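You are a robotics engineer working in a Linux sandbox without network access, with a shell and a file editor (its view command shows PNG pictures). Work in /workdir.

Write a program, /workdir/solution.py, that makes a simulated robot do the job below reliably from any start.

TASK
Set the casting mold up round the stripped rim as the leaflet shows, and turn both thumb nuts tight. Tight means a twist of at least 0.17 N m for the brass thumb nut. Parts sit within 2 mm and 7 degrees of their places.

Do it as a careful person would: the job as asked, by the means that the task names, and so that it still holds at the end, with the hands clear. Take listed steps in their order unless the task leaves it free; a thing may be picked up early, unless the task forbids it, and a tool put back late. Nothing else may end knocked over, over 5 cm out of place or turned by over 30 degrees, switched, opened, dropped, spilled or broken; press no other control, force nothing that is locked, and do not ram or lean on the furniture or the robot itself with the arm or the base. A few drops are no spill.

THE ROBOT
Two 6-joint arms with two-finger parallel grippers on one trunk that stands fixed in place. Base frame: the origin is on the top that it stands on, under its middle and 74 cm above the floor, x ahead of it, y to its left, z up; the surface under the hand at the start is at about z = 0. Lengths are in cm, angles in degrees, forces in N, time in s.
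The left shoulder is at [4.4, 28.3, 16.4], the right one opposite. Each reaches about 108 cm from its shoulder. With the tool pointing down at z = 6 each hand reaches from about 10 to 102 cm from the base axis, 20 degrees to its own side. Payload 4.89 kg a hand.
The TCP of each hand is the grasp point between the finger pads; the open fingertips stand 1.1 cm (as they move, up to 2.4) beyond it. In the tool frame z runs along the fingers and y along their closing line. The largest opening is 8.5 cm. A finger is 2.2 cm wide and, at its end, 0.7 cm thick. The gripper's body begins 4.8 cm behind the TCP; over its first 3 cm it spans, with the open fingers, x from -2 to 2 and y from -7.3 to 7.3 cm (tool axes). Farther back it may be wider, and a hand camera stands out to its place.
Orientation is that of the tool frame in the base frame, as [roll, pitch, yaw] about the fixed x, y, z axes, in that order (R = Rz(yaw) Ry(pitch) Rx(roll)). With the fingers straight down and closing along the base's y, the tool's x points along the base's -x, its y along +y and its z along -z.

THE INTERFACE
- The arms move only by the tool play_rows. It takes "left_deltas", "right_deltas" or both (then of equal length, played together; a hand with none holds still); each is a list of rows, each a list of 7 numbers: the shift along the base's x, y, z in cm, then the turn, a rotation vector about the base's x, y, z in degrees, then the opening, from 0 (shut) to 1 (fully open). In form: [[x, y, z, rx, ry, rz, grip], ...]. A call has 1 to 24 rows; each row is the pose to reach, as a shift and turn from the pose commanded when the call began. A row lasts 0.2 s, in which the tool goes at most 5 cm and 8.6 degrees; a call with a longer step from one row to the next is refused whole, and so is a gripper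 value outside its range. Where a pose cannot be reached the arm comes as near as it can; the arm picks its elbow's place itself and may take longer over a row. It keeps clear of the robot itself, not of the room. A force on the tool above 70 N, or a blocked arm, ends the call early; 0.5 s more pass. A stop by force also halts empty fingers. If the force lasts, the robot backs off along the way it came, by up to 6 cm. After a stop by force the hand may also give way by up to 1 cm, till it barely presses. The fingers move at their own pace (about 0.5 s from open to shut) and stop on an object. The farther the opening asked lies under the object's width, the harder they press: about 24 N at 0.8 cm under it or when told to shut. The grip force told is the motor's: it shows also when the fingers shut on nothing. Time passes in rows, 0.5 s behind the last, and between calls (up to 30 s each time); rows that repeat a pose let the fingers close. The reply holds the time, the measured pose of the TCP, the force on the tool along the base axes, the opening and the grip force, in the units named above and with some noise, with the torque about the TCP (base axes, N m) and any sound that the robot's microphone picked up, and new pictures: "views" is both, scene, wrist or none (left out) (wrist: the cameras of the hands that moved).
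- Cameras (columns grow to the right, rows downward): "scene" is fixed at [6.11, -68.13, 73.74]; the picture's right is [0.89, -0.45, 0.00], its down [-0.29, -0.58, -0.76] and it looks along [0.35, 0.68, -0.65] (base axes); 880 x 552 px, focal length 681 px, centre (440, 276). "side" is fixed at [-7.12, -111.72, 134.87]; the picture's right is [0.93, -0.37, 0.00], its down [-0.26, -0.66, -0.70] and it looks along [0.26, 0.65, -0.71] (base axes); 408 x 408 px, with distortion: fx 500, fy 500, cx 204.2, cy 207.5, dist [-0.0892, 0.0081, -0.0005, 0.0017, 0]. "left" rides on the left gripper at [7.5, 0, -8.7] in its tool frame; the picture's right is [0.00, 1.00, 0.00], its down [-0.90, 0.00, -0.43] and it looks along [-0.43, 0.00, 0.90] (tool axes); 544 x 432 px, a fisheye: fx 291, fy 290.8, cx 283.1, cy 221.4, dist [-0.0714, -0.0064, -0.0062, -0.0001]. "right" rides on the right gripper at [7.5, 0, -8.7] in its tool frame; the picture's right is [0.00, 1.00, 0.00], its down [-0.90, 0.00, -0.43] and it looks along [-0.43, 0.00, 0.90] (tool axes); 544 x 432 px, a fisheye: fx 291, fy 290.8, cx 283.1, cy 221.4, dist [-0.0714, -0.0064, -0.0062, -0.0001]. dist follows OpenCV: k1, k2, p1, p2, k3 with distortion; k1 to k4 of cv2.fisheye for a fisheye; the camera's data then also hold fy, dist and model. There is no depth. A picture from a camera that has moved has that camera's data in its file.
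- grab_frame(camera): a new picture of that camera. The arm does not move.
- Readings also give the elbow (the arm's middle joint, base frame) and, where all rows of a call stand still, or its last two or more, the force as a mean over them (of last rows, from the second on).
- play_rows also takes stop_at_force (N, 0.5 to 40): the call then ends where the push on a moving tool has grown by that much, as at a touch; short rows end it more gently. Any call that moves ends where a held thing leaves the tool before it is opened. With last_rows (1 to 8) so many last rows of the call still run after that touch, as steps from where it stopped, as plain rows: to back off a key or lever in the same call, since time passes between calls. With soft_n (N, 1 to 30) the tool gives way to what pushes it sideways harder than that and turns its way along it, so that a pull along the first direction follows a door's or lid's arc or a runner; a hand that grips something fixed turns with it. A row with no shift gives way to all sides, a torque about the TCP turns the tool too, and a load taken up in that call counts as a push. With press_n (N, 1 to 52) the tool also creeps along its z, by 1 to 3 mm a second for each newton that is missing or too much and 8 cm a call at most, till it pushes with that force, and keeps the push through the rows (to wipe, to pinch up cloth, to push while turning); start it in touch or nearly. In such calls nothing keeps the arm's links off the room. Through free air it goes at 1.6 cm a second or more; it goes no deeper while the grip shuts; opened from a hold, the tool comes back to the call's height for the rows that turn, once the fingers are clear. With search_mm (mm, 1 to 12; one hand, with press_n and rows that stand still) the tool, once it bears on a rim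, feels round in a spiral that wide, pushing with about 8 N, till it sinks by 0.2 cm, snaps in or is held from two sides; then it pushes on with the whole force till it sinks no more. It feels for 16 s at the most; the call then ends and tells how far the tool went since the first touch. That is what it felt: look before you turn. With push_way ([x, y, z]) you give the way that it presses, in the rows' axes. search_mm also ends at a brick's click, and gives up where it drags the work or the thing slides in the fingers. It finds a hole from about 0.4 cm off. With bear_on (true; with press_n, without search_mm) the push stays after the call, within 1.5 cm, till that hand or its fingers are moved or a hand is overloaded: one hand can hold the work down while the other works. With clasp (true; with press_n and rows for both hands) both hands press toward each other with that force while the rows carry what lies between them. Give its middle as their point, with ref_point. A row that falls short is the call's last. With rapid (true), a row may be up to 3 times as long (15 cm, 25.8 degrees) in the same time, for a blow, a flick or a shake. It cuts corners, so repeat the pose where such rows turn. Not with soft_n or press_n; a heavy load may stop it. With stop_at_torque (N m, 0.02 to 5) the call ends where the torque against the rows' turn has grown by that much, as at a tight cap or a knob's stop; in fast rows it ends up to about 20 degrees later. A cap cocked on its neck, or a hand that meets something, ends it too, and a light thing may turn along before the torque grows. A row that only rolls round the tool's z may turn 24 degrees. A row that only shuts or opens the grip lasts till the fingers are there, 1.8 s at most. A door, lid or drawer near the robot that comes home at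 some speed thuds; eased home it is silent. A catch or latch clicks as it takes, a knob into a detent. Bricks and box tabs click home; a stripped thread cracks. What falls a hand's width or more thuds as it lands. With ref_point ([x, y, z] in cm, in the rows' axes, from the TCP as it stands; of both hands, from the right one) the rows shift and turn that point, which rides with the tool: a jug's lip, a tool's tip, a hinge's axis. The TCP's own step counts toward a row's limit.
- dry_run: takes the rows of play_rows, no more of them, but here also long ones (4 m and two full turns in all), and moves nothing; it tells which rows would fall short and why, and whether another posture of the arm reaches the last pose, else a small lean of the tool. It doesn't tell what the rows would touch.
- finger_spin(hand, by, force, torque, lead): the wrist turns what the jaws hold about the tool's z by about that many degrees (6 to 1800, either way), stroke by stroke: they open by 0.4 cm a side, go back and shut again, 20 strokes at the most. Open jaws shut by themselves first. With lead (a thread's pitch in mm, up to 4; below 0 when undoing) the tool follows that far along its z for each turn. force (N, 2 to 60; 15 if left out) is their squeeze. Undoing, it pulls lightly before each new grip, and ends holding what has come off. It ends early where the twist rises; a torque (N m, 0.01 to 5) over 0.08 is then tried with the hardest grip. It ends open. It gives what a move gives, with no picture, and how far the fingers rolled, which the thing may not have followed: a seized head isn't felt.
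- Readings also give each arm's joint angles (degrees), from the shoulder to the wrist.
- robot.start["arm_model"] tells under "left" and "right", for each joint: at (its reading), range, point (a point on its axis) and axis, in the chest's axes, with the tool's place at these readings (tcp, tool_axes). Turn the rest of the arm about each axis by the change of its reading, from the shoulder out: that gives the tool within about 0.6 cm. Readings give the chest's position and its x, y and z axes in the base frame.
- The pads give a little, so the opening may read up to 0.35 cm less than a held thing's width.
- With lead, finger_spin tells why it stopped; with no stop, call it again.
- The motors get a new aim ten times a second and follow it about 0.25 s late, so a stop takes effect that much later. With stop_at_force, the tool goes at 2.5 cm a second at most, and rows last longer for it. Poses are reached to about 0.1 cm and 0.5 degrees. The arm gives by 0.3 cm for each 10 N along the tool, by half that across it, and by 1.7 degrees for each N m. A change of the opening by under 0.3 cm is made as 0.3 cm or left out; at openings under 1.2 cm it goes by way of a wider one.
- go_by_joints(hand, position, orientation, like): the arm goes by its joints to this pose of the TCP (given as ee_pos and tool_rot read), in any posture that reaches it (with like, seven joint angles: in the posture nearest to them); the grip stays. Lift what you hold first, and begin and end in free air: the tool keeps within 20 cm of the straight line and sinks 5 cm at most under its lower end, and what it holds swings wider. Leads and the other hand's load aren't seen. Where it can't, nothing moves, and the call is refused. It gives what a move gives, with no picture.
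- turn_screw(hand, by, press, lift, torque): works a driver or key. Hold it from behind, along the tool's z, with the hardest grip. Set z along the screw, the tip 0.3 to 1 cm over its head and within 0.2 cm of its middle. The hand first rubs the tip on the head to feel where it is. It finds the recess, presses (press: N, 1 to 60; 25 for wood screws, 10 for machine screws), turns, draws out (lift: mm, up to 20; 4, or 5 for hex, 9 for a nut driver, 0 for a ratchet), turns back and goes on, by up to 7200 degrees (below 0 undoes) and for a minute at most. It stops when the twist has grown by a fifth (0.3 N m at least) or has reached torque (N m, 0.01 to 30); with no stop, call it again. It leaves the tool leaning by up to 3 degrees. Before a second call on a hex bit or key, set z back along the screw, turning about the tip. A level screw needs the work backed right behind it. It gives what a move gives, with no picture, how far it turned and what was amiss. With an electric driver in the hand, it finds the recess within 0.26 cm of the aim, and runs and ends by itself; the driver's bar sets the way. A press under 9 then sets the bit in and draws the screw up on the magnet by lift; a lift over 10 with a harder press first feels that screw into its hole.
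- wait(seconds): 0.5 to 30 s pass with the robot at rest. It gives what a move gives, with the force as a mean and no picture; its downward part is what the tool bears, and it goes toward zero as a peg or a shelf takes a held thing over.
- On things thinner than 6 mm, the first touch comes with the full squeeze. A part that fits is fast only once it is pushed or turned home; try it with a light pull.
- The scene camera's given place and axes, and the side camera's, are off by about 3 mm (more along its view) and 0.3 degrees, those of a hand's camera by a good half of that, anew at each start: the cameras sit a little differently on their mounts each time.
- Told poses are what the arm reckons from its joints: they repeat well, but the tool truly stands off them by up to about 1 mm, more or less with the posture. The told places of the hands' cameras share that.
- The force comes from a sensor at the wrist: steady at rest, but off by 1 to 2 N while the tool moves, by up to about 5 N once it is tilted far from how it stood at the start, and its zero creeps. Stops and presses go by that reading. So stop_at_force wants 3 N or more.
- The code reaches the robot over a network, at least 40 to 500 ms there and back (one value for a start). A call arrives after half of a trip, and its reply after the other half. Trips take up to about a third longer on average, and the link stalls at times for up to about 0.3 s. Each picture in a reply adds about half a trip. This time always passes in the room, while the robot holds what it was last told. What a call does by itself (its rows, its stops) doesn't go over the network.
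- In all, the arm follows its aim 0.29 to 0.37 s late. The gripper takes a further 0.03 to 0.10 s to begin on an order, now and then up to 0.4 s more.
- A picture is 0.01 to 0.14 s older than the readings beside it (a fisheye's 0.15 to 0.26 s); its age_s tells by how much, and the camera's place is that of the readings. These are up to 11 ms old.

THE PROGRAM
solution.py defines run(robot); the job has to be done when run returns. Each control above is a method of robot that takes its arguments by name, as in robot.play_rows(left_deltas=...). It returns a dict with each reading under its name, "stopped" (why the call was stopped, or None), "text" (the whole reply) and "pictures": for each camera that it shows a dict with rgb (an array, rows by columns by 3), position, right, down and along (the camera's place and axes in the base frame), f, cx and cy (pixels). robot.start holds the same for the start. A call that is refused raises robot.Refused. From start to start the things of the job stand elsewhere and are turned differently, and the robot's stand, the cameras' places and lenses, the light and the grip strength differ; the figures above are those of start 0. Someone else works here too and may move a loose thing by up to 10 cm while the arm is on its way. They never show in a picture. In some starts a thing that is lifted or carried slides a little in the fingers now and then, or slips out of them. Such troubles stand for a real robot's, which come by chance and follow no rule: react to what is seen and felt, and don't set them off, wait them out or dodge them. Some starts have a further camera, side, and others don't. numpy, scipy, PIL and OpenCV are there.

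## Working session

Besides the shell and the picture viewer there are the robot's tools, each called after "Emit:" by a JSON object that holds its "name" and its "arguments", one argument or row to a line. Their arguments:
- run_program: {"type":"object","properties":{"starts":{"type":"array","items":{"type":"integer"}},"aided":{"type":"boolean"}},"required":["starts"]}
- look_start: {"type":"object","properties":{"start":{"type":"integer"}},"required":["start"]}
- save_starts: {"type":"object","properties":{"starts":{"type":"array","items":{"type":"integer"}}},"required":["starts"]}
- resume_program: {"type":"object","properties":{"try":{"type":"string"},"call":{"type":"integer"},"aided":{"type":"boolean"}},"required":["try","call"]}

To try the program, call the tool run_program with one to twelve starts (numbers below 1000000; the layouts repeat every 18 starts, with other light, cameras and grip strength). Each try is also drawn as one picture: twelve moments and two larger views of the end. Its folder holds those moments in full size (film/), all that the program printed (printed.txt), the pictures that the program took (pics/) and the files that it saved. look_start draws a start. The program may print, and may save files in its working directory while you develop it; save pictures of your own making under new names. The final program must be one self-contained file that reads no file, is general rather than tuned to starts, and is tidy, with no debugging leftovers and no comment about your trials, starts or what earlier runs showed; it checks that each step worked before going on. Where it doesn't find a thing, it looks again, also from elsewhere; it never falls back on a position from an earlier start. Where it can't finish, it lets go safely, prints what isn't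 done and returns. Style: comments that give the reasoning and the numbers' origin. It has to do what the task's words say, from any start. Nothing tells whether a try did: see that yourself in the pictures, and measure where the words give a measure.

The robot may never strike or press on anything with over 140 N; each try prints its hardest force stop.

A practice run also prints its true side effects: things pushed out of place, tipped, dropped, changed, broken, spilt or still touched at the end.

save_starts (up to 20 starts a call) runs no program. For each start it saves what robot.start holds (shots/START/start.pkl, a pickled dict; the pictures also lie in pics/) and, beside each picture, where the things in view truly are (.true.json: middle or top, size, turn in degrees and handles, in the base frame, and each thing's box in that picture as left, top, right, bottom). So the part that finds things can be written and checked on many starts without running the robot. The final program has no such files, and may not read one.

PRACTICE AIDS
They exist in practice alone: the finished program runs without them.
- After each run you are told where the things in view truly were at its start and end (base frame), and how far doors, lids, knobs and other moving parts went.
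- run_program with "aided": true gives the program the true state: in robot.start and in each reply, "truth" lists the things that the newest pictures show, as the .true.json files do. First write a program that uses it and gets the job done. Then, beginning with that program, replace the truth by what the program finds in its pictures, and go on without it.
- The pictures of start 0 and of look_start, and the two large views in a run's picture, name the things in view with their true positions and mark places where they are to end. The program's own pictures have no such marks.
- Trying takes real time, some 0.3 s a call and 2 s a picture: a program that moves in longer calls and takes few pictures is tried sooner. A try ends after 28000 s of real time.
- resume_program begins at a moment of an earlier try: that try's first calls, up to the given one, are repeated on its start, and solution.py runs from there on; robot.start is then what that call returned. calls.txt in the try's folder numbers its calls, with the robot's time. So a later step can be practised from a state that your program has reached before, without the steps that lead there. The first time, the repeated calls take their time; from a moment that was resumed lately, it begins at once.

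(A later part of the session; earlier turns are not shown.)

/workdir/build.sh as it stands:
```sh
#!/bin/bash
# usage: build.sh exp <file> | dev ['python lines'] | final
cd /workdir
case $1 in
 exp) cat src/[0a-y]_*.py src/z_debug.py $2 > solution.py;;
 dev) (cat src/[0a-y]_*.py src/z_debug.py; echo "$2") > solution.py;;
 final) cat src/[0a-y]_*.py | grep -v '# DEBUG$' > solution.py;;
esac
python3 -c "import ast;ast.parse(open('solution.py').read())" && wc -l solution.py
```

Emit:
{"name": "run_program", "arguments": {
  "starts": [0],
  "aided": true
}}

```text
start 0: the program ran to its end; ended at 116 s after 42 calls; force stops 0; side effects: none; picture: runs/014_start0/film.png
truly, at the start (base frame, cm): green pattern plate middle [44.3, 14.5, 1.5], turned -90.0 degrees; stripped master rim middle [21.8, -15.7, 1.5], turned -12.0 degrees; red pouring cone middle [16.3, 14.7, 1.6], turned 160.0 degrees; yellow register dome middle [26.2, -14.3, 1.4], turned -117.0 degrees; yellow register dome middle [16.6, -9.9, 0.8], turned 77.0 degrees; long mold wall middle [32.0, 22.5, 3.2], turned -90.0 degrees; short mold wall middle [25.2, 22.5, 3.2], turned -90.0 degrees; long mold wall middle [35.4, 22.5, 3.2], turned -90.0 degrees; short mold wall middle [28.6, 22.5, 3.2], turned -90.0 degrees; black clamp frame middle [42.8, -27.0, 1.0], turned -90.0 degrees; brass thumb nut middle [24.8, -26.2, 1.3], turned 124.0 degrees; brass thumb nut middle [34.9, -28.2, 1.3], turned -136.0 degrees; casting mold leaflet middle [60.9, -4.0, 13.9], turned -90.0 degrees; slotted wall stand middle [30.3, 22.5, 1.3], turned -90.0 degrees; shipping label middle [25.5, -48.0, 7.5], turned -90.0 degrees; mold base middle [38.3, -4.0, 4.4], turned -90.0 degrees
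truly, at the end (base frame, cm): green pattern plate middle [38.4, -3.9, 2.7], turned -90.0 degrees; stripped master rim middle [21.8, -15.7, 1.5], turned -12.0 degrees; red pouring cone middle [16.3, 14.7, 1.6], turned 160.0 degrees; yellow register dome middle [26.2, -14.3, 1.4], turned -117.0 degrees; yellow register dome middle [40.2, -0.7, 3.8], turned -103.0 degrees; long mold wall middle [32.0, 22.5, 3.2], turned -90.0 degrees; short mold wall middle [25.2, 22.5, 3.2], turned -90.0 degrees; long mold wall middle [35.4, 22.5, 3.2], turned -90.0 degrees; short mold wall middle [28.6, 22.5, 3.2], turned -90.0 degrees; black clamp frame middle [42.8, -27.0, 1.0], turned -90.0 degrees; brass thumb nut middle [24.8, -26.2, 1.3], turned 124.0 degrees; brass thumb nut middle [34.9, -28.2, 1.3], turned -136.0 degrees; mold base middle [38.3, -4.0, 4.4], turned -90.0 degrees; blue project board middle [44.8, -4.0, 0.3], turned -90.0 degrees; slotted wall stand middle [30.3, 22.5, 1.3], turned -90.0 degrees; casting mold leaflet middle [60.9, -4.0, 13.9], turned -90.0 degrees
truly, parts that move: brown carton back top flap turns from 90 (shut) to 0 (open) degrees: 0 at the start, 0 to 0 on the way, 0 at the end; brown carton back wall turns from 90 (shut) to 0 (open) degrees: 178 at the start, 178 to 178 on the way, 178 at the end; brown carton front top flap turns from 90 (shut) to 0 (open) degrees: 0 at the start, 0 to 0 on the way, 0 at the end; brown carton left bottom flap turns from 90 (shut) to 0 (open) degrees: 0 at the start, 0 to 0 on the way, 0 at the end; brown carton back bottom flap turns from 90 (shut) to 0 (open) degrees: 0 at the start, 0 to 0 on the way, 0 at the end
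== looking over the table task 0 clock 7.4 view 0 cpu 0
mount left (-0.15 0.03 0.06 | -0.2 0.1 -0.1) (38.28 -3.99 0.59 | -0.0 0.0 -90.0) 0.8
slot -5.1 long wall 0.88
slot -1.7 long wall 0.93
slot 1.7 short wall 0.88
slot 5.1 short wall 0.69
bench base (38.21 -4.00 0.68 | -0.0 0.1 -89.9) stand (30.20 22.42 0.64 | 0.0 -0.0 90.0) leaflet (51.40 -3.80 0.60 | 0.0 0.0 0.0) board x 17.4
   PLATE 44.2 14.4; FRAME 42.4 -26.8; CONE 16.4 15.0; RIM 21.8 -15.6; NUT 34.8 -28.2; NUT 24.8 -26.2; DOME 16.8 -10.0; DOME 26.2 -14.4; LONG_WALL 35.3 22.4; LONG_WALL 31.9 22.3; SHORT_WALL 28.5 22.4; SHORT_WALL 25.2 22.4
== placing the plate task 1 clock 44.9 view 12 cpu 9
  locate 13 plate (44.29 14.47 0.52 | -0.2 0.1 90.0) [0.59]
  pins [0.09 0.65]
  grip left (44.29 14.47 2.74 | 179.9 0.1 90.1) 5.92 [-0.5 -0.1  0.8]
  in hand 15 (-0.01 0.03 0.06 | 0.1 -0.5 0.1) [-0.03  0.03  0.06] [0.6  0.58 0.12]
  measure 15 (38.30 -3.99 0.63 | 0.0 -0.1 -90.0) [0.76]
  down [ 0.   -0.01  0.16] above -0.16 (38.25 -3.97 3.92 | 180.0 0.1 90.1)
  measure 16 (38.27 -4.01 0.59 | -0.0 -0.1 -90.0) [0.85]
  seated 16 (-0.05 0.02 -0.06 | -0.2 0.1 0.2) [-0.05  0.02 -0.06] [0.76 0.41]
== placing the dome task 2 clock 82.7 view 17 cpu 10
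  locate 18 dome (16.63 -9.88 -0.03 | -4.9 -2.0 0.1) [0.76, 0.38, 0.3, 0.24, 0.26, 0.35, 0.48, 0.42, 0.37, 0.35, 0.4, 0.44, 0.43]
  grip left (16.61 -9.79 3.11 | -179.9 0.0 60.1) 1.36 [-0.3 -0.3  0.1]
  in hand 20 (0.00 -0.00 -0.00 | 0.0 0.0 0.0) [0. 0. 0.] [0.39 0.25 0.35]
  measure 20 (38.31 -3.98 0.59 | -0.1 0.1 -89.9) [0.75 0.71]
  down [ 0.02 -0.01 -0.01] above 0.01 (40.13 -0.78 6.12 | -179.9 -0.1 -119.9)
  measure 21 (38.28 -3.99 0.59 | -0.1 0.1 -89.9) [0.79 0.75]
  seated 21 (-0.02 0.02 -0.12 | 0.4 0.2 0.0) [-0.02  0.01 -0.12] [0.83 0.72]
The mold is set up and both nuts are tight.
```

```bash
cd /workdir && ./build.sh dev
```

```text
1442 solution.py
```

Emit:
{"name": "run_program", "arguments": {
  "starts": [0,3,5,6],
  "aided": true
}}

```text
start 0: the program ran to its end; ended at 579 s after 219 calls; force stops 0; side effects: none; picture: runs/015_start0/film.png
truly, at the start (base frame, cm): green pattern plate middle [44.3, 14.5, 1.5], turned -90.0 degrees; stripped master rim middle [21.8, -15.7, 1.5], turned -12.0 degrees; red pouring cone middle [16.3, 14.7, 1.6], turned 160.0 degrees; yellow register dome middle [26.2, -14.3, 1.4], turned -117.0 degrees; yellow register dome middle [16.6, -9.9, 0.8], turned 77.0 degrees; long mold wall middle [32.0, 22.5, 3.2], turned -90.0 degrees; short mold wall middle [25.2, 22.5, 3.2], turned -90.0 degrees; long mold wall middle [35.4, 22.5, 3.2], turned -90.0 degrees; short mold wall middle [28.6, 22.5, 3.2], turned -90.0 degrees; black clamp frame middle [42.8, -27.0, 1.0], turned -90.0 degrees; brass thumb nut middle [24.8, -26.2, 1.3], turned 124.0 degrees; brass thumb nut middle [34.9, -28.2, 1.3], turned -136.0 degrees; casting mold leaflet middle [60.9, -4.0, 13.9], turned -90.0 degrees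; slotted wall stand middle [30.3, 22.5, 1.3], turned -90.0 degrees; shipping label middle [25.5, -48.0, 7.5], turned -90.0 degrees; mold base middle [38.3, -4.0, 4.4], turned -90.0 degrees
truly, at the end (base frame, cm): green pattern plate middle [38.3, -3.9, 2.7], turned -90.0 degrees; stripped master rim middle [38.3, -3.5, 3.9], turned -14.0 degrees; red pouring cone middle [38.3, -7.0, 4.6], turned 145.0 degrees; yellow register dome middle [36.5, -0.7, 3.8], turned 180.0 degrees; long mold wall middle [35.0, -4.0, 4.0], turned -90.0 degrees; short mold wall middle [38.3, -9.3, 4.0], turned -180.0 degrees; long mold wall middle [41.6, -4.0, 4.0], turned -90.0 degrees; short mold wall middle [38.3, 1.3, 4.0], turned 0.0 degrees; black clamp frame middle [44.7, -4.5, 3.9], turned -90.0 degrees; brass thumb nut middle [24.8, -26.2, 1.3], turned 124.0 degrees; brass thumb nut middle [34.9, -28.2, 1.3], turned -136.0 degrees; shipping label middle [25.5, -48.0, 7.5], turned -90.0 degrees; label feeder middle [28.1, -48.0, 3.8], turned -90.0 degrees; brown carton back bottom flap middle [-0.9, -82.5, 1.1], turned to 0.0 degrees (shut 90.0, open 0.0); brown carton front bottom flap middle [-0.9, -67.5, 0.2], turned to 0.0 degrees (shut 90.0, open 0.0); brown carton left bottom flap middle [-0.5, -64.0, 0.8], turned to 0.0 degrees (shut 90.0, open 0.0)
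truly, parts that move: brown carton back top flap turns from 90 (shut) to 0 (open) degrees: 0 at the start, 0 to 0 on the way, 0 at the end; brown carton back wall turns from 90 (shut) to 0 (open) degrees: 178 at the start, 178 to 178 on the way, 178 at the end; brown carton front top flap turns from 90 (shut) to 0 (open) degrees: 0 at the start, 0 to 0 on the way, 0 at the end; brown carton left bottom flap turns from 90 (shut) to 0 (open) degrees: 0 at the start, 0 to 0 on the way, 0 at the end; brown carton back bottom flap turns from 90 (shut) to 0 (open) degrees: 0 at the start, 0 to 0 on the way, 0 at the end; brown carton left wall turns from 90 (shut) to 0 (open) degrees: 2 at the start, 2 to 2 on the way, 2 at the end; brown carton front bottom flap turns from 90 (shut) to 0 (open) degrees: 0 at the start, 0 to 0 on the way, 0 at the end
ded pose is now the measured one
placing the long wall: it doesn't go into its place
== placing the long wall task 9 clock 403.8 view 68 cpu 29
  locate 69 long wall (24.91 -4.11 0.53 | 0.2 -0.1 90.1) [0.96]
  grip left (24.95 -4.08 6.08 | -179.8 0.1 90.3) 0.47 [-0.2  0.1  0.2]
  in hand 71 (0.01 0.05 -0.09 | -0.0 -0.2 0.1) [-0.01  0.05 -0.09] [0.89 0.89 0.72]
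  measure 71 (38.27 -3.98 0.61 | 0.0 0.0 -90.1) [0.74]
  down [-0.03  0.03 -0.  ] above 0.00 (34.95 -3.98 7.28 | -179.8 0.1 90.3)
  measure 72 (38.23 -4.00 0.59 | -0.0 0.1 -90.1) [0.75]
  seated 72 (0.03 0.06 0.01 | 0.5 0.1 0.2) [0.03 0.04 0.01] [0.92 0.92]
== placing the frame task 10 clock 440.8 view 73 cpu 30
  locate 74 frame (42.75 -26.97 0.55 | -0.0 0.1 89.9) [0.89]
  grip left (42.72 -26.92 2.02 | 179.9 -0.2 89.6) 8.21 [-0.2  0.8  1.4]
placing the frame: the left hand: stopped in row 12 (left hand): the held thing left the tool; the commanded pose is now the measured one
== placing the frame task 10 clock 455.8 view 75 cpu 31
slot -5.1 short wall 0.32
slot -1.7 short wall 0.38
slot 1.7 long wall 0.42
slot 5.1 short wall 0.42
bench base (38.17 -4.06 0.58 | -0.1 -0.0 -90.0) stand (30.19 22.37 0.70 | 0.0 -0.1 89.8) leaflet (51.40 -3.80 0.60 | 0.0 0.0 0.0) board x 17.4
   FRAME 39.6 -3.4; NUT 34.8 -28.2; NUT 24.8 -26.2
  locate 83 frame (39.33 -3.93 2.29 | 3.3 -1.7 91.0) [0.56]
mount right (0.01 0.10 -0.22 | -0.2 0.3 0.1) (38.28 -3.99 0.64 | -0.0 -0.0 -90.0) 0.69
placing the frame: the hand can't get at it
== placing the frame task 10 clock 521.9 view 89 cpu 38
  locate 90 frame (46.77 -4.72 0.45 | -8.8 1.9 88.7) [0.34]
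  locate 90 frame (38.66 -3.73 2.71 | -0.7 -0.4 90.3) [0.34]
  locate 90 frame (46.68 7.91 0.62 | -9.0 -3.6 92.9) [0.41]
placing the frame: it is not where it was seen
== placing the frame task 10 clock 528.0 view 91 cpu 39
slot -5.1 long wall 0.52
slot -1.7 short wall 0.43
slot 1.7 long wall 0.46
slot 5.1 short wall 0.39
bench base (38.22 -3.95 0.59 | -0.1 0.1 -90.0) stand (30.21 22.54 0.65 | -0.0 -0.1 90.0) leaflet (51.60 -4.40 0.60 | 0.0 0.0 0.0) board x 17.6
   FRAME 13.6 -21.0; NUT 24.8 -26.2; NUT 34.8 -28.2
  locate 99 frame (13.77 -17.78 -0.10 | 5.6 -5.4 92.2) [0.24]
  locate 99 frame (13.83 -34.32 0.05 | -1.3 3.0 91.1) [0.23]
placing the frame: it is not where it was seen
== placing the frame task 10 clock 575.6 view 100 cpu 43
placing the frame: the left hand: can't reach
Not done: placing the frame, placing the nut, tightening the nut, placing the nut, tightening the nut

start 3: the program ran to its end; ended at 799 s after 195 calls; force stops 0; side effects: none; picture: runs/015_start3/film.png
truly, at the start (base frame, cm): green pattern plate middle [44.3, 9.5, 1.5], turned -90.0 degrees; stripped master rim middle [16.9, 17.9, 1.3], turned -137.0 degrees; red pouring cone middle [27.2, -8.4, 2.2], turned -134.0 degrees; yellow register dome middle [35.5, 7.5, 1.4], turned 52.0 degrees; yellow register dome middle [16.0, 0.3, 0.8], turned -99.0 degrees; long mold wall middle [32.0, 17.5, 3.2], turned -90.0 degrees; short mold wall middle [25.2, 17.5, 3.2], turned -90.0 degrees; long mold wall middle [35.4, 17.5, 3.2], turned -90.0 degrees; short mold wall middle [28.6, 17.5, 3.2], turned -90.0 degrees; black clamp frame middle [33.0, -34.6, 1.0], turned -61.0 degrees; brass thumb nut middle [20.6, -9.0, 1.3], turned -157.0 degrees; brass thumb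 nut middle [27.1, -22.9, 1.3], turned -3.0 degrees; casting mold leaflet middle [60.9, -9.0, 13.9], turned -90.0 degrees; slotted wall stand middle [30.3, 17.5, 1.3], turned -90.0 degrees; blue project board middle [44.8, -9.0, 0.3], turned -90.0 degrees; mold base middle [38.3, -9.0, 4.4], turned -90.0 degrees
truly, at the end (base frame, cm): green pattern plate middle [38.0, -9.0, 2.7], turned -90.0 degrees; stripped master rim middle [38.0, -8.6, 3.9], turned 101.0 degrees; red pouring cone middle [38.0, -12.0, 4.6], turned -120.0 degrees; yellow register dome middle [36.2, -5.8, 3.8], turned 70.0 degrees; yellow register dome middle [39.8, -5.8, 3.8], turned -41.0 degrees; long mold wall middle [34.8, -9.0, 4.0], turned -90.0 degrees; short mold wall middle [38.0, -14.3, 4.0], turned -1.0 degrees; long mold wall middle [41.3, -9.1, 4.0], turned -91.0 degrees; short mold wall middle [38.1, -3.7, 4.0], turned 179.0 degrees; black clamp frame middle [38.0, -9.0, 6.6], turned -91.0 degrees; brass thumb nut middle [38.0, -16.0, 7.7], turned 27.0 degrees; brass thumb nut middle [38.1, -2.0, 7.7], turned 164.0 degrees; mold base middle [38.1, -9.0, 4.4], turned -90.0 degrees; blue project board middle [44.8, -9.0, 0.3], turned -90.0 degrees; casting mold leaflet middle [60.9, -9.0, 13.9], turned -90.0 degrees; label feeder middle [28.1, -53.0, 3.8], turned -90.0 degrees
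truly, parts that move: brown carton left top flap turns from 90 (shut) to 0 (open) degrees: 0 at the start, 0 to 0 on the way, 0 at the end; brown carton front top flap turns from 90 (shut) to 0 (open) degrees: 0 at the start, 0 to 0 on the way, 0 at the end; brown carton left wall turns from 90 (shut) to 0 (open) degrees: 2 at the start, 2 to 2 on the way, 2 at the end; brown carton back bottom flap turns from 90 (shut) to 0 (open) degrees: 0 at the start, 0 to 0 on the way, 0 at the end
34.52 2.02 | -179.8 -0.0 118.7) 8.25 [-0.5 -1.1  0.9]
  in hand 65 (-0.03 0.04 -0.08 | -0.0 -0.1 -0.3) [-0.03  0.05 -0.08] [0.73 0.57 0.52]
  measure 65 (38.35 -9.03 0.65 | -0.0 -0.0 -90.5) [0.75]
  down [ 0.05 -0.03 -0.05] above 0.05 (38.28 -8.92 7.64 | -179.8 -0.1 89.4)
  measure 66 (38.38 -9.00 0.65 | 0.1 0.0 -90.4) [0.71]
  seated 66 (-0.05 -0.01 -0.04 | 0.1 -0.0 -0.0) [-0.05 -0.01 -0.04] [0.74 0.44]
== placing the nut task 11 clock 390.1 view 67 cpu 23
  locate 68 nut (27.13 -22.98 0.61 | -2.9 1.2 -0.0) [0.83]
  grip right (27.22 -22.92 3.41 | 179.9 -0.2 74.7) 2.43 [ 0.3 -1.  -0.2]
  in hand 70 (-0.04 0.01 -0.00 | 0.0 0.5 0.0) [-0.02  0.01 -0.  ] [0.72 0.32 0.34]
  measure 70 (38.26 -8.96 0.68 | 0.0 0.0 -90.5) [0.64]
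  down [-0.   -0.03 -0.56] above -0.04 (38.36 -2.01 10.43 | 179.9 0.2 -90.9)
  measure 71 (38.27 -8.96 0.66 | 0.0 -0.0 -90.6) [0.79]
  seated 71 (0.01 -0.01 -0.05 | 0.0 -0.8 -0.0) [-0.   -0.01 -0.05] [0.56 0.34]
== tightening the nut task 12 clock 420.4 view 72 cpu 24
  spin 1050.0 None (38.22 -1.92 10.13 | -179.8 0.3 66.0)
  spin 900.0 None (38.19 -1.94 9.92 | 180.0 0.1 66.3)
  spin 225.0 the twist at the wrist rose to the torque asked for (38.16 -1.96 9.88 | 179.8 -0.3 -119.7)
  measure 73 (38.18 -8.90 0.63 | 0.0 -0.0 -89.8) [0.78]
  seated 73 (-0.03 0.05 0.05 | 0.9 1.5 0.0) [-0.01  0.04  0.05] [0.74 0.36]
== placing the nut task 13 clock 592.2 view 74 cpu 25
  locate 75 nut (20.60 -8.90 0.65 | 2.4 0.9 0.0) [0.81]
  grip right (20.58 -8.93 3.44 | -179.9 -0.2 -120.0) 2.49 [-0.4 -1.  -0.2]
  in hand 77 (-0.01 0.02 0.06 | -0.0 0.1 -0.0) [-0.01  0.02  0.06] [0.74 0.74 0.4 ]
  measure 77 (38.33 -8.97 0.64 | -0.0 -0.0 -89.6) [0.52]
  down [ 0.02 -0.   -1.05] above 0.45 (38.36 -15.93 10.98 | 180.0 0.0 90.7)
  search [-0.05 -0.06 -0.5 ] above -0.10 stopped in row 3 (right hand): it sank and bears again, or is held from two sides; the commanded pose is now the measured one
  measure 78 (38.40 -8.96 0.61 | 0.0 0.0 -89.8) [0.69]
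  seated 78 (-0.01 -0.01 0.12 | 0.5 -1.2 -0.0) [-0.03 -0.02  0.12] [0.87 0.87]
== tightening the nut task 14 clock 622.9 view 79 cpu 25
  spin 1050.0 None (38.18 -15.98 10.08 | 179.3 0.4 50.3)
  spin 900.0 None (38.07 -16.02 9.90 | 179.7 0.3 50.0)
  spin 226.0 the twist at the wrist rose to the torque asked for (38.02 -16.01 9.77 | 179.9 -0.7 -137.2)
  measure 80 (38.15 -8.97 0.60 | 0.0 0.0 -90.8) [0.74]
  seated 80 (-0.06 0.05 0.03 | 2.0 1.9 0.0) [-0.04  0.03  0.03] [0.75 0.53]
The mold is set up and both nuts are tight.

start 5: the program ran to its end; ended at 288 s after 117 calls; force stops 0; side effects: none; picture: runs/015_start5/film.png
truly, at the start (base frame, cm): green pattern plate middle [43.0, 20.9, 1.5], turned -178.0 degrees; stripped master rim middle [29.7, -5.6, 1.5], turned 177.0 degrees; red pouring cone middle [16.1, 22.1, 1.0], turned -77.0 degrees; yellow register dome middle [14.5, 1.1, 0.7], turned 22.0 degrees; yellow register dome middle [24.6, -21.7, 1.4], turned 65.0 degrees; long mold wall middle [32.0, 22.5, 3.2], turned -90.0 degrees; short mold wall middle [25.2, 22.5, 3.2], turned -90.0 degrees; long mold wall middle [35.4, 22.5, 3.2], turned -90.0 degrees; short mold wall middle [28.6, 22.5, 3.2], turned -90.0 degrees; black clamp frame middle [38.7, -27.9, 1.0], turned 87.0 degrees; brass thumb nut middle [17.9, -7.2, 1.3], turned -10.0 degrees; brass thumb nut middle [29.7, -21.6, 1.3], turned -151.0 degrees; casting mold leaflet middle [60.9, -4.0, 13.9], turned -90.0 degrees; blue project board middle [44.8, -4.0, 0.3], turned -90.0 degrees; mold base middle [38.3, -4.0, 4.4], turned -90.0 degrees; slotted wall stand middle [30.3, 22.5, 1.3], turned -90.0 degrees
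truly, at the end (base frame, cm): green pattern plate middle [38.3, -4.0, 2.7], turned -90.0 degrees; stripped master rim middle [29.7, -5.6, 1.5], turned 177.0 degrees; red pouring cone middle [16.1, 22.1, 1.0], turned -77.0 degrees; yellow register dome middle [23.0, 2.0, 1.3], turned 19.0 degrees; yellow register dome middle [40.1, -0.8, 3.8], turned 48.0 degrees; long mold wall middle [32.0, 22.5, 3.2], turned -90.0 degrees; short mold wall middle [25.2, 22.5, 3.2], turned -90.0 degrees; long mold wall middle [35.4, 22.5, 3.2], turned -90.0 degrees; short mold wall middle [28.6, 22.5, 3.2], turned -90.0 degrees; black clamp frame middle [38.7, -27.9, 1.0], turned 87.0 degrees; brass thumb nut middle [17.9, -7.2, 1.3], turned -10.0 degrees; brass thumb nut middle [29.7, -21.6, 1.3], turned -151.0 degrees; mold base middle [38.3, -4.0, 4.4], turned -90.0 degrees; slotted wall stand middle [30.3, 22.5, 1.3], turned -90.0 degrees; blue project board middle [44.8, -4.0, 0.3], turned -90.0 degrees; brown carton back bottom flap middle [-0.9, -82.5, 1.1], turned to 0.0 degrees (shut 90.0, open 0.0)
truly, parts that move: brown carton front top flap turns from 90 (shut) to 0 (open) degrees: 0 at the start, 0 to 0 on the way, 0 at the end; brown carton back wall turns from 90 (shut) to 0 (open) degrees: 178 at the start, 178 to 178 on the way, 178 at the end; brown carton back bottom flap turns from 90 (shut) to 0 (open) degrees: 0 at the start, 0 to 0 on the way, 0 at the end
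e 27 (38.34 -3.99 0.55 | 0.0 0.0 -90.1) [0.87]
  seated 27 (0.06 0.05 -0.05 | 0.3 -0.1 -0.2) [ 0.05  0.05 -0.05] [0.77 0.51]
== placing the dome task 2 clock 146.9 view 28 cpu 19
  locate 29 dome (24.63 -21.70 0.54 | 2.1 0.0 0.0) [0.92, 0.46, 0.4, 0.43, 0.42, 0.44, 0.44, 0.47, 0.4, 0.41, 0.44, 0.42, 0.29]
  grip left (24.58 -21.69 3.31 | -180.0 0.0 -104.9) 1.35 [0.2 0.3 0.3]
  in hand 31 (-0.01 0.01 -0.07 | -0.0 -0.2 0.0) [-0.01  0.01 -0.07] [0.48 0.31 0.47]
  measure 31 (38.33 -3.98 0.57 | 0.1 0.1 -90.0) [0.84 0.69]
  down [-0.01  0.04 -0.  ] above 0.00 (40.17 -0.83 5.63 | -179.9 0.0 -120.1)
  measure 32 (38.32 -3.98 0.55 | -0.0 -0.0 -90.1) [0.84 0.81]
  seated 32 (-0.04 -0.03 -0.09 | 0.6 0.3 0.0) [-0.03 -0.04 -0.09] [0.85 0.85]
== placing the dome task 3 clock 176.6 view 33 cpu 20
  locate 34 dome (14.62 1.16 0.28 | 3.6 -11.2 -0.4) [0.8, 0.45, 0.5, 0.39, 0.43, 0.57, 0.38, 0.47, 0.46, 0.45, 0.72, 0.75, 0.51]
  grip left (14.08 0.98 2.93 | 179.3 11.8 -165.3) 1.68 [0.7 0.5 0.1]
placing the dome: the fingers didn't close on it
== placing the dome task 3 clock 192.5 view 35 cpu 21
  locate 36 dome (14.29 2.02 0.59 | -9.6 88.3 -81.5) [0.75, 0.4, 0.4, 0.32, 0.48, 0.58, 0.38, 0.46, 0.48, 0.45, 0.9, 0.89, 0.46]
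  grip left (14.47 1.42 2.49 | -179.9 0.1 108.1) 1.35 [0.2 0.5 0.5]
placing the dome: there is no room to put it down
== placing the dome task 3 clock 207.9 view 37 cpu 22
  locate 38 dome (22.70 2.77 1.34 | 5.8 89.5 -66.0) [0.59, 0.45, 0.47, 0.45, 0.48, 0.48, 0.34, 0.36, 0.51, 0.5, 0.77, 0.8, 0.52]
  grip left (22.88 2.20 3.15 | -179.9 0.1 108.0) 1.35 [-0.1  0.2  0.6]
placing the dome: there is no room to put it down
== placing the dome task 3 clock 231.3 view 39 cpu 23
  locate 40 dome (22.76 2.76 1.24 | 5.5 87.9 -65.5) [0.52, 0.51, 0.56, 0.41, 0.48, 0.48, 0.41, 0.51, 0.55, 0.51, 0.77, 0.79, 0.48]
  grip left (23.00 2.19 3.12 | -179.9 0.1 109.0) 1.35 [0.2 0.  0. ]
placing the dome: there is no room to put it down
== placing the dome task 3 clock 254.2 view 41 cpu 24
  locate 42 dome (22.74 2.78 1.29 | 5.3 88.5 -65.2) [0.59, 0.53, 0.5, 0.38, 0.47, 0.48, 0.39, 0.43, 0.42, 0.42, 0.72, 0.78, 0.56]
  grip left (22.93 2.22 3.19 | -179.9 0.1 109.5) 1.35 [0.3 0.5 0.5]
placing the dome: there is no room to put it down
Not done: placing the dome, placing the rim, placing the cone, placing the short wall, placing the short wall, placing the long wall, placing the long wall, placing the frame, placing the nut, tightening the nut, placing the nut, tightening the nut

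start 6: the program ran to its end; ended at 401 s after 155 calls; force stops 0; side effects: none; picture: runs/015_start6/film.png
truly, at the start (base frame, cm): green pattern plate middle [44.4, 25.4, 1.5], turned 118.0 degrees; stripped master rim middle [41.6, -18.8, 1.5], turned -22.0 degrees; red pouring cone middle [35.6, -26.4, 2.2], turned -62.0 degrees; yellow register dome middle [31.1, 6.2, 1.4], turned 36.0 degrees; yellow register dome middle [36.2, -19.2, 1.4], turned -70.0 degrees; long mold wall middle [32.0, 22.5, 3.2], turned -90.0 degrees; short mold wall middle [25.2, 22.5, 3.2], turned -90.0 degrees; long mold wall middle [35.4, 22.5, 3.2], turned -90.0 degrees; short mold wall middle [28.6, 22.5, 3.2], turned -90.0 degrees; black clamp frame middle [19.4, -27.5, 1.0], turned -87.0 degrees; brass thumb nut middle [42.9, -27.8, 1.3], turned 28.0 degrees; brass thumb nut middle [18.6, -15.0, 1.3], turned 127.0 degrees; casting mold leaflet middle [60.9, -4.0, 13.9], turned -90.0 degrees; blue project board middle [44.8, -4.0, 0.3], turned -90.0 degrees; mold base middle [38.3, -4.0, 4.4], turned -90.0 degrees; slotted wall stand middle [30.3, 22.5, 1.3], turned -90.0 degrees
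truly, at the end (base frame, cm): green pattern plate middle [38.4, -3.9, 2.7], turned -90.0 degrees; stripped master rim middle [38.4, -3.5, 3.9], turned -21.0 degrees; red pouring cone middle [38.4, -7.0, 4.6], turned -32.0 degrees; yellow register dome middle [36.6, -0.7, 3.8], turned 38.0 degrees; yellow register dome middle [40.2, -0.7, 3.8], turned 79.0 degrees; long mold wall middle [35.0, -4.0, 4.0], turned -90.0 degrees; short mold wall middle [38.3, -9.3, 4.0], turned 0.0 degrees; long mold wall middle [41.6, -4.0, 4.0], turned -90.0 degrees; short mold wall middle [38.3, 1.3, 4.0], turned -180.0 degrees; black clamp frame middle [19.4, -27.5, 1.0], turned -87.0 degrees; brass thumb nut middle [42.9, -27.8, 1.3], turned 28.0 degrees; brass thumb nut middle [18.6, -15.0, 1.3], turned 127.0 degrees; brown carton back bottom flap middle [-0.9, -82.5, 1.1], turned to 0.0 degrees (shut 90.0, open 0.0); shipping label middle [25.5, -48.0, 7.5], turned -90.0 degrees; brown carton front bottom flap middle [-0.9, -67.5, 0.2], turned to 0.0 degrees (shut 90.0, open 0.0); brown carton left bottom flap middle [-0.5, -64.0, 0.8], turned to 0.0 degrees (shut 90.0, open 0.0)
truly, parts that move: brown carton front top flap turns from 90 (shut) to 0 (open) degrees: 0 at the start, 0 to 0 on the way, 0 at the end; brown carton back bottom flap turns from 90 (shut) to 0 (open) degrees: 0 at the start, 0 to 0 on the way, 0 at the end; brown carton front bottom flap turns from 90 (shut) to 0 (open) degrees: 0 at the start, 0 to 0 on the way, 0 at the end; brown carton left bottom flap turns from 90 (shut) to 0 (open) degrees: 0 at the start, 0 to 0 on the way, 0 at the end; brown carton back wall turns from 90 (shut) to 0 (open) degrees: 178 at the start, 178 to 178 on the way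, 178 at the end
0.1 -90.2) [0.87]
  seated 48 (-0.05 0.17 0.23 | 3.2 -0.6 -0.1) [-0.07  0.05  0.23] [0.77 0.8 ]
== placing the short wall task 7 clock 273.1 view 49 cpu 21
  locate 50 short wall (25.21 22.46 0.75 | -0.8 -2.8 89.1) [0.64]
  grip right (25.22 22.50 6.06 | 180.0 0.4 -0.2) 5.68 [-0.6 -0.4  0.5]
  in hand 52 (0.00 0.05 -0.17 | 0.0 -0.8 -0.1) [-0.04  0.05 -0.17] [0.85 0.53 0.53]
  measure 52 (38.35 -4.01 0.60 | 0.0 -0.1 -90.2) [0.84]
  down [-0.02  0.02 -0.85] above 0.15 (38.31 -9.28 7.76 | -179.9 0.1 89.7)
  measure 53 (38.36 -3.96 0.60 | 0.0 0.1 -90.2) [0.84]
  seated 53 (0.03 0.04 -0.01 | 0.2 -0.4 0.6) [ 0.02  0.03 -0.01] [0.88 0.83]
== placing the long wall task 8 clock 309.5 view 54 cpu 21
  locate 55 long wall (35.63 22.52 -0.16 | -2.5 0.2 89.9) [0.66]
  grip right (35.63 22.57 5.45 | 180.0 0.1 89.1) 0.48 [-0.2 -0.3 -0.3]
  in hand 57 (0.02 0.06 0.49 | -0.0 -0.2 -0.1) [0.01 0.07 0.49] [0.64 0.7  0.71]
  measure 57 (38.33 -3.99 0.58 | 0.1 -0.1 -90.1) [0.85]
  down [0.01 0.04 0.27] above -0.27 (41.60 -3.97 7.60 | 179.8 0.1 89.6)
  measure 58 (38.35 -3.98 0.58 | 0.0 -0.0 -90.2) [0.85]
  seated 58 (-0.01 -0.01 0.00 | -0.3 -0.0 0.1) [-0.01  0.    0.  ] [0.95 0.82]
== placing the long wall task 9 clock 339.8 view 59 cpu 22
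  locate 60 long wall (32.23 22.48 0.45 | -2.3 0.1 89.3) [0.77]
  grip right (32.26 22.48 6.01 | 179.9 0.1 88.4) 0.52 [-1.3 -0.3  0.3]
  in hand 62 (-0.10 0.09 -0.21 | 0.4 0.4 0.1) [-0.07  0.07 -0.21] [0.89 0.8  0.72]
  measure 62 (38.38 -4.01 0.61 | 0.1 -0.1 -90.1) [0.87]
  down [-0.01  0.07 -3.6 ] above 3.60 (35.02 -3.87 10.76 | 179.5 0.4 89.8)
  search [-0.1   0.04  0.36] above -0.36 stopped in row 3 (right hand): it sank and bears again, or is held from two sides; the commanded pose is now the measured one
  measure 63 (38.33 -3.99 0.61 | -0.1 -0.1 -90.2) [0.82]
  seated 63 (0.01 0.07 -0.01 | 0.6 0.1 -0.0) [ 0.01  0.05 -0.01] [0.93 0.78]
== placing the frame task 10 clock 372.3 view 64 cpu 23
placing the frame: the left hand: can't reach
== placing the frame task 10 clock 392.0 view 64 cpu 23
placing the frame: the left hand: can't reach
== placing the frame task 10 clock 393.9 view 64 cpu 23
placing the frame: the left hand: can't reach
== placing the frame task 10 clock 395.9 view 64 cpu 23
placing the frame: the left hand: can't reach
== placing the frame task 10 clock 398.0 view 64 cpu 23
placing the frame: the left hand: can't reach
Not done: placing the frame, placing the nut, tightening the nut, placing the nut, tightening the nut
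```

```bash
cd /workdir && cut -c1-230 runs/015_start0/printed.txt | sed -n '20,100p'
```

```text
  grip left (16.62 -9.80 3.12 | -179.9 0.1 89.9) 1.36 [0.  0.1 0.6]
placing the dome: the left hand: stopped in row 10 (left hand): the held thing left the tool; the commanded pose is now the measured one
== placing the dome task 2 clock 99.3 view 19 cpu 14
  locate 20 dome (26.15 -14.30 0.53 | -4.0 0.7 -0.0) [0.84, 0.37, 0.28, 0.29, 0.4, 0.45, 0.57, 0.44, 0.36, 0.33, 0.45, 0.42, 0.47]
  grip left (26.15 -14.19 3.27 | 179.9 -0.1 45.0) 1.36 [-0.2 -0.6 -0.3]
  in hand 22 (-0.01 0.00 -0.08 | -0.0 -0.1 0.0) [-0.01  0.   -0.08] [0.44 0.43 0.45]
  measure 22 (38.29 -3.98 0.58 | -0.1 0.1 -90.0) [0.76 0.63]
  down [ 0.04 -0.01 -0.  ] above 0.00 (40.14 -0.83 5.58 | -179.9 -0.2 -119.8)
  measure 23 (38.29 -3.99 0.60 | -0.1 0.0 -90.0) [0.78 0.73]
  seated 23 (-0.02 0.03 -0.13 | 0.5 0.3 0.0) [-0.02  0.02 -0.13] [0.85 0.74]
== placing the dome task 3 clock 132.9 view 24 cpu 16
slot -5.1 long wall 0.88
slot -1.7 long wall 0.9
slot 1.7 short wall 0.82
slot 5.1 short wall 0.71
bench base (38.18 -4.04 0.66 | -0.1 0.0 -90.0) stand (30.23 22.40 0.63 | 0.0 -0.0 89.9) leaflet (51.20 -4.00 0.60 | 0.0 0.0 0.0) board x 17.4
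   FRAME 42.4 -26.8; CONE 16.4 15.0; RIM 21.8 -15.6; NUT 34.8 -28.2; NUT 24.8 -26.2; DOME 33.6 -3.4; LONG_WALL 35.3 22.4; LONG_WALL 31.9 22.4; SHORT_WALL 28.5 22.4; SHORT_WALL 25.2 22.4
  locate 32 dome (33.55 -3.41 1.67 | -2.2 -4.3 0.1) [0.9, 0.41, 0.46, 0.5, 0.53, 0.39, 0.25, 0.26, 0.32, 0.41, 0.41, 0.47, 0.4]
  grip left (33.51 -3.35 4.62 | 179.7 0.1 179.9) 1.4 [-0.2 -0.4  0.9]
  in hand 34 (-0.01 -0.02 0.19 | -0.0 0.0 0.0) [-0.   -0.02  0.19] [0.42 0.47 0.37]
  measure 34 (38.32 -3.99 0.62 | 0.0 0.1 -90.2) [0.78 0.58]
  down [-0.02  0.05  0.13] above -0.13 (36.52 -0.74 5.84 | 179.8 0.6 -60.2)
  measure 35 (38.30 -3.99 0.60 | -0.1 -0.0 -90.1) [0.8  0.74]
  seated 35 (-0.01 0.01 -0.11 | 0.5 -0.1 -0.0) [-0.01  0.   -0.11] [0.93 0.91]
== placing the rim task 4 clock 188.9 view 36 cpu 23
  locate 37 rim (21.77 -15.70 0.82 | 0.9 0.3 0.0) [0.87]
  grip left (21.79 -15.71 3.37 | -179.9 0.2 -89.7) 3.44 [ 0.1 -0.1  0.4]
  in hand 39 (-0.03 -0.10 -0.05 | -0.1 -0.1 0.0) [-0.03 -0.1  -0.05] [0.78 0.24 0.32]
  measure 39 (38.31 -3.98 0.60 | -0.1 -0.0 -90.0) [0.72 0.82]
  down [-0.02 -0.01 -0.08] above 0.08 (38.29 -3.53 5.73 | 179.8 -0.1 -89.8)
  measure 40 (38.29 -3.99 0.59 | -0.1 0.0 -90.1) [0.8  0.81]
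  seated 40 (-0.04 0.00 0.06 | -0.4 1.1 -0.0) [-0.02  0.01  0.06] [0.84 0.84]
== placing the cone task 5 clock 216.6 view 41 cpu 24
  locate 42 cone (16.26 14.69 -0.00 | 0.0 0.4 0.0) [0.75, 0.22, 0.24, 0.27, 0.29, 0.3, 0.32, 0.28, 0.3, 0.21, 0.27, 0.24, 0.28]
  grip left (16.21 14.69 4.04 | -179.7 0.0 -75.1) 2.36 [-0.7  0.5  3.3]
  in hand 44 (-0.01 -0.07 -0.08 | -0.0 0.3 -0.0) [ 0.   -0.07 -0.08] [0.56 0.31 0.2 ]
  measure 44 (38.33 -3.98 0.60 | -0.0 -0.0 -90.2) [0.73 0.54]
  down [ 0.02 -0.   -0.05] above 0.05 (38.28 -7.04 7.02 | -179.5 0.4 -89.8)
  measure 45 (38.29 -3.99 0.58 | -0.1 -0.0 -90.1) [0.81 0.8 ]
  seated 45 (-0.12 -0.01 0.01 | 0.1 -0.4 -0.0) [-0.13 -0.02  0.01] [0.74 0.4 ]
== placing the short wall task 6 clock 245.5 view 46 cpu 26
  locate 47 short wall (28.48 22.39 1.08 | 1.5 1.1 89.6) [0.86]
  grip left (28.56 22.47 6.38 | 179.8 -0.2 179.9) 5.67 [-0.4 -0.2  0. ]
  in hand 49 (0.02 -0.08 0.61 | -0.1 -0.3 -0.1) [ 0.   -0.08  0.61] [0.58 0.67 0.72]
  measure 49 (38.30 -3.99 0.58 | -0.1 0.1 -90.1) [0.83]
  down [ 0.   -0.02 -0.42] above -0.28 (38.25 1.30 8.11 | 179.6 -0.2 -90.3)
  measure 50 (38.27 -4.01 0.58 | -0.1 -0.0 -90.1) [0.8]
  seated 50 (0.04 0.13 0.39 | 3.6 0.2 -0.0) [ 0.04 -0.01  0.39] [0.82 0.82]
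  measure 52 (38.28 -4.00 0.58 | -0.1 0.0 -90.0) [0.78]
  seated 52 (-0.02 -0.09 0.01 | -0.9 0.1 -0.1) [-0.01 -0.05  0.01] [0.73 0.62]
== placing the short wall task 7 clock 283.9 view 53 cpu 27
  locate 54 short wall (25.23 22.55 1.14 | -1.1 -0.9 89.9) [0.81]
  grip left (25.14 22.51 6.39 | 179.8 0.0 179.6) 5.67 [-0.4 -0.2  0.5]
  in hand 56 (-0.02 -0.00 0.17 | 0.0 -0.3 -0.1) [-0.04 -0.01  0.17] [0.67 0.71 0.42]
  measure 56 (38.28 -3.96 0.60 | 0.1 0.0 -90.1) [0.79]
  down [-0.02 -0.01 -0.51] above -0.19 (38.25 -9.25 7.74 | 179.8 -0.2 89.8)
  measure 57 (38.26 -3.98 0.58 | -0.0 0.0 -90.1) [0.82]
  seated 57 (-0.08 0.01 0.04 | -0.3 0.8 0.2) [-0.05  0.03  0.04] [0.79 0.71]
== placing the long wall task 8 clock 314.7 view 58 cpu 28
  locate 59 long wall (35.49 22.46 0.96 | -1.7 0.3 89.8) [0.95]
  grip left (35.37 22.50 6.50 | 179.9 -0.1 89.7) 0.47 [-0.4 -0.5  0.5]
  in hand 61 (0.02 0.02 -0.03 | 0.0 -0.5 0.0) [-0.    0.02 -0.03] [0.8  0.73 0.69]
  measure 61 (38.27 -3.98 0.57 | 0.0 0.0 -90.1) [0.8]
  down [-0.01 -0.02 -0.  ] above 0.00 (41.52 -4.00 7.29 | 179.7 -0.5 89.8)
  measure 62 (38.25 -3.99 0.58 | -0.0 -0.0 -90.1) [0.77]
  seated 62 (0.02 -0.02 -0.00 | -0.4 0.0 -0.3) [ 0.02 -0.   -0.  ] [0.95 0.73]
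== placing the long wall task 9 clock 345.7 view 63 cpu 28
  locate 64 long wall (32.05 22.48 0.97 | -1.5 0.2 89.9) [0.95]
  grip left (31.98 22.52 6.54 | -179.7 0.0 89.7) 0.47 [-0.7 -0.2  0.2]
  in hand 66 (0.06 0.04 0.08 | -0.0 -0.6 0.0) [0.02 0.04 0.08] [0.8  0.79 0.78]
  measure 66 (38.26 -3.99 0.61 | -0.0 0.0 -90.1) [0.75]
  down [ 0.01  0.05 -0.56] above 0.56 (34.98 -4.02 8.02 | 179.8 -0.4 89.7)
  search [ 0.11 -0.04 -0.48] above 0.48 stopped in row 3 (left hand): it sank and bears again, or is held from two sides; the commanded pose is now the measured one
  in hand 67 (0.04 0.00 -0.01 | 0.1 -0.8 0.0) [-0.01 -0.   -0.01] [0.78 0.79 0.79]
  measure 67 (38.26 -3.96 0.61 | 0.0 -0.0 -90.2) [0.75]
  down [ 0.02  0.03 -0.8 ] above 0.80 (34.95 -4.03 8.25 | 179.9 -1.1 90.1)
  search [ 0.01 -0.02 -0.72] above 0.72 stopped in row 3 (left hand): it sank and bears again, or is held from two sides; the commanded pose is now the measured one
  in hand 68 (0.07 0.01 0.08 | 0.0 -0.7 -0.1) [0.03 0.01 0.07] [0.78 0.78 0.76]
  measure 68 (38.27 -3.99 0.61 | 0.1 0.0 -90.1) [0.77]
  down [ 0.05  0.02 -0.69] above 0.70 (34.94 -4.12 8.21 | -179.9 -2.2 89.8)
  search [ 0.18 -0.05 -0.6 ] above 0.61 stopped in row 3 (left hand): it sank and bears again, or is held from two sides; the commanded pose is now the measured one
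```

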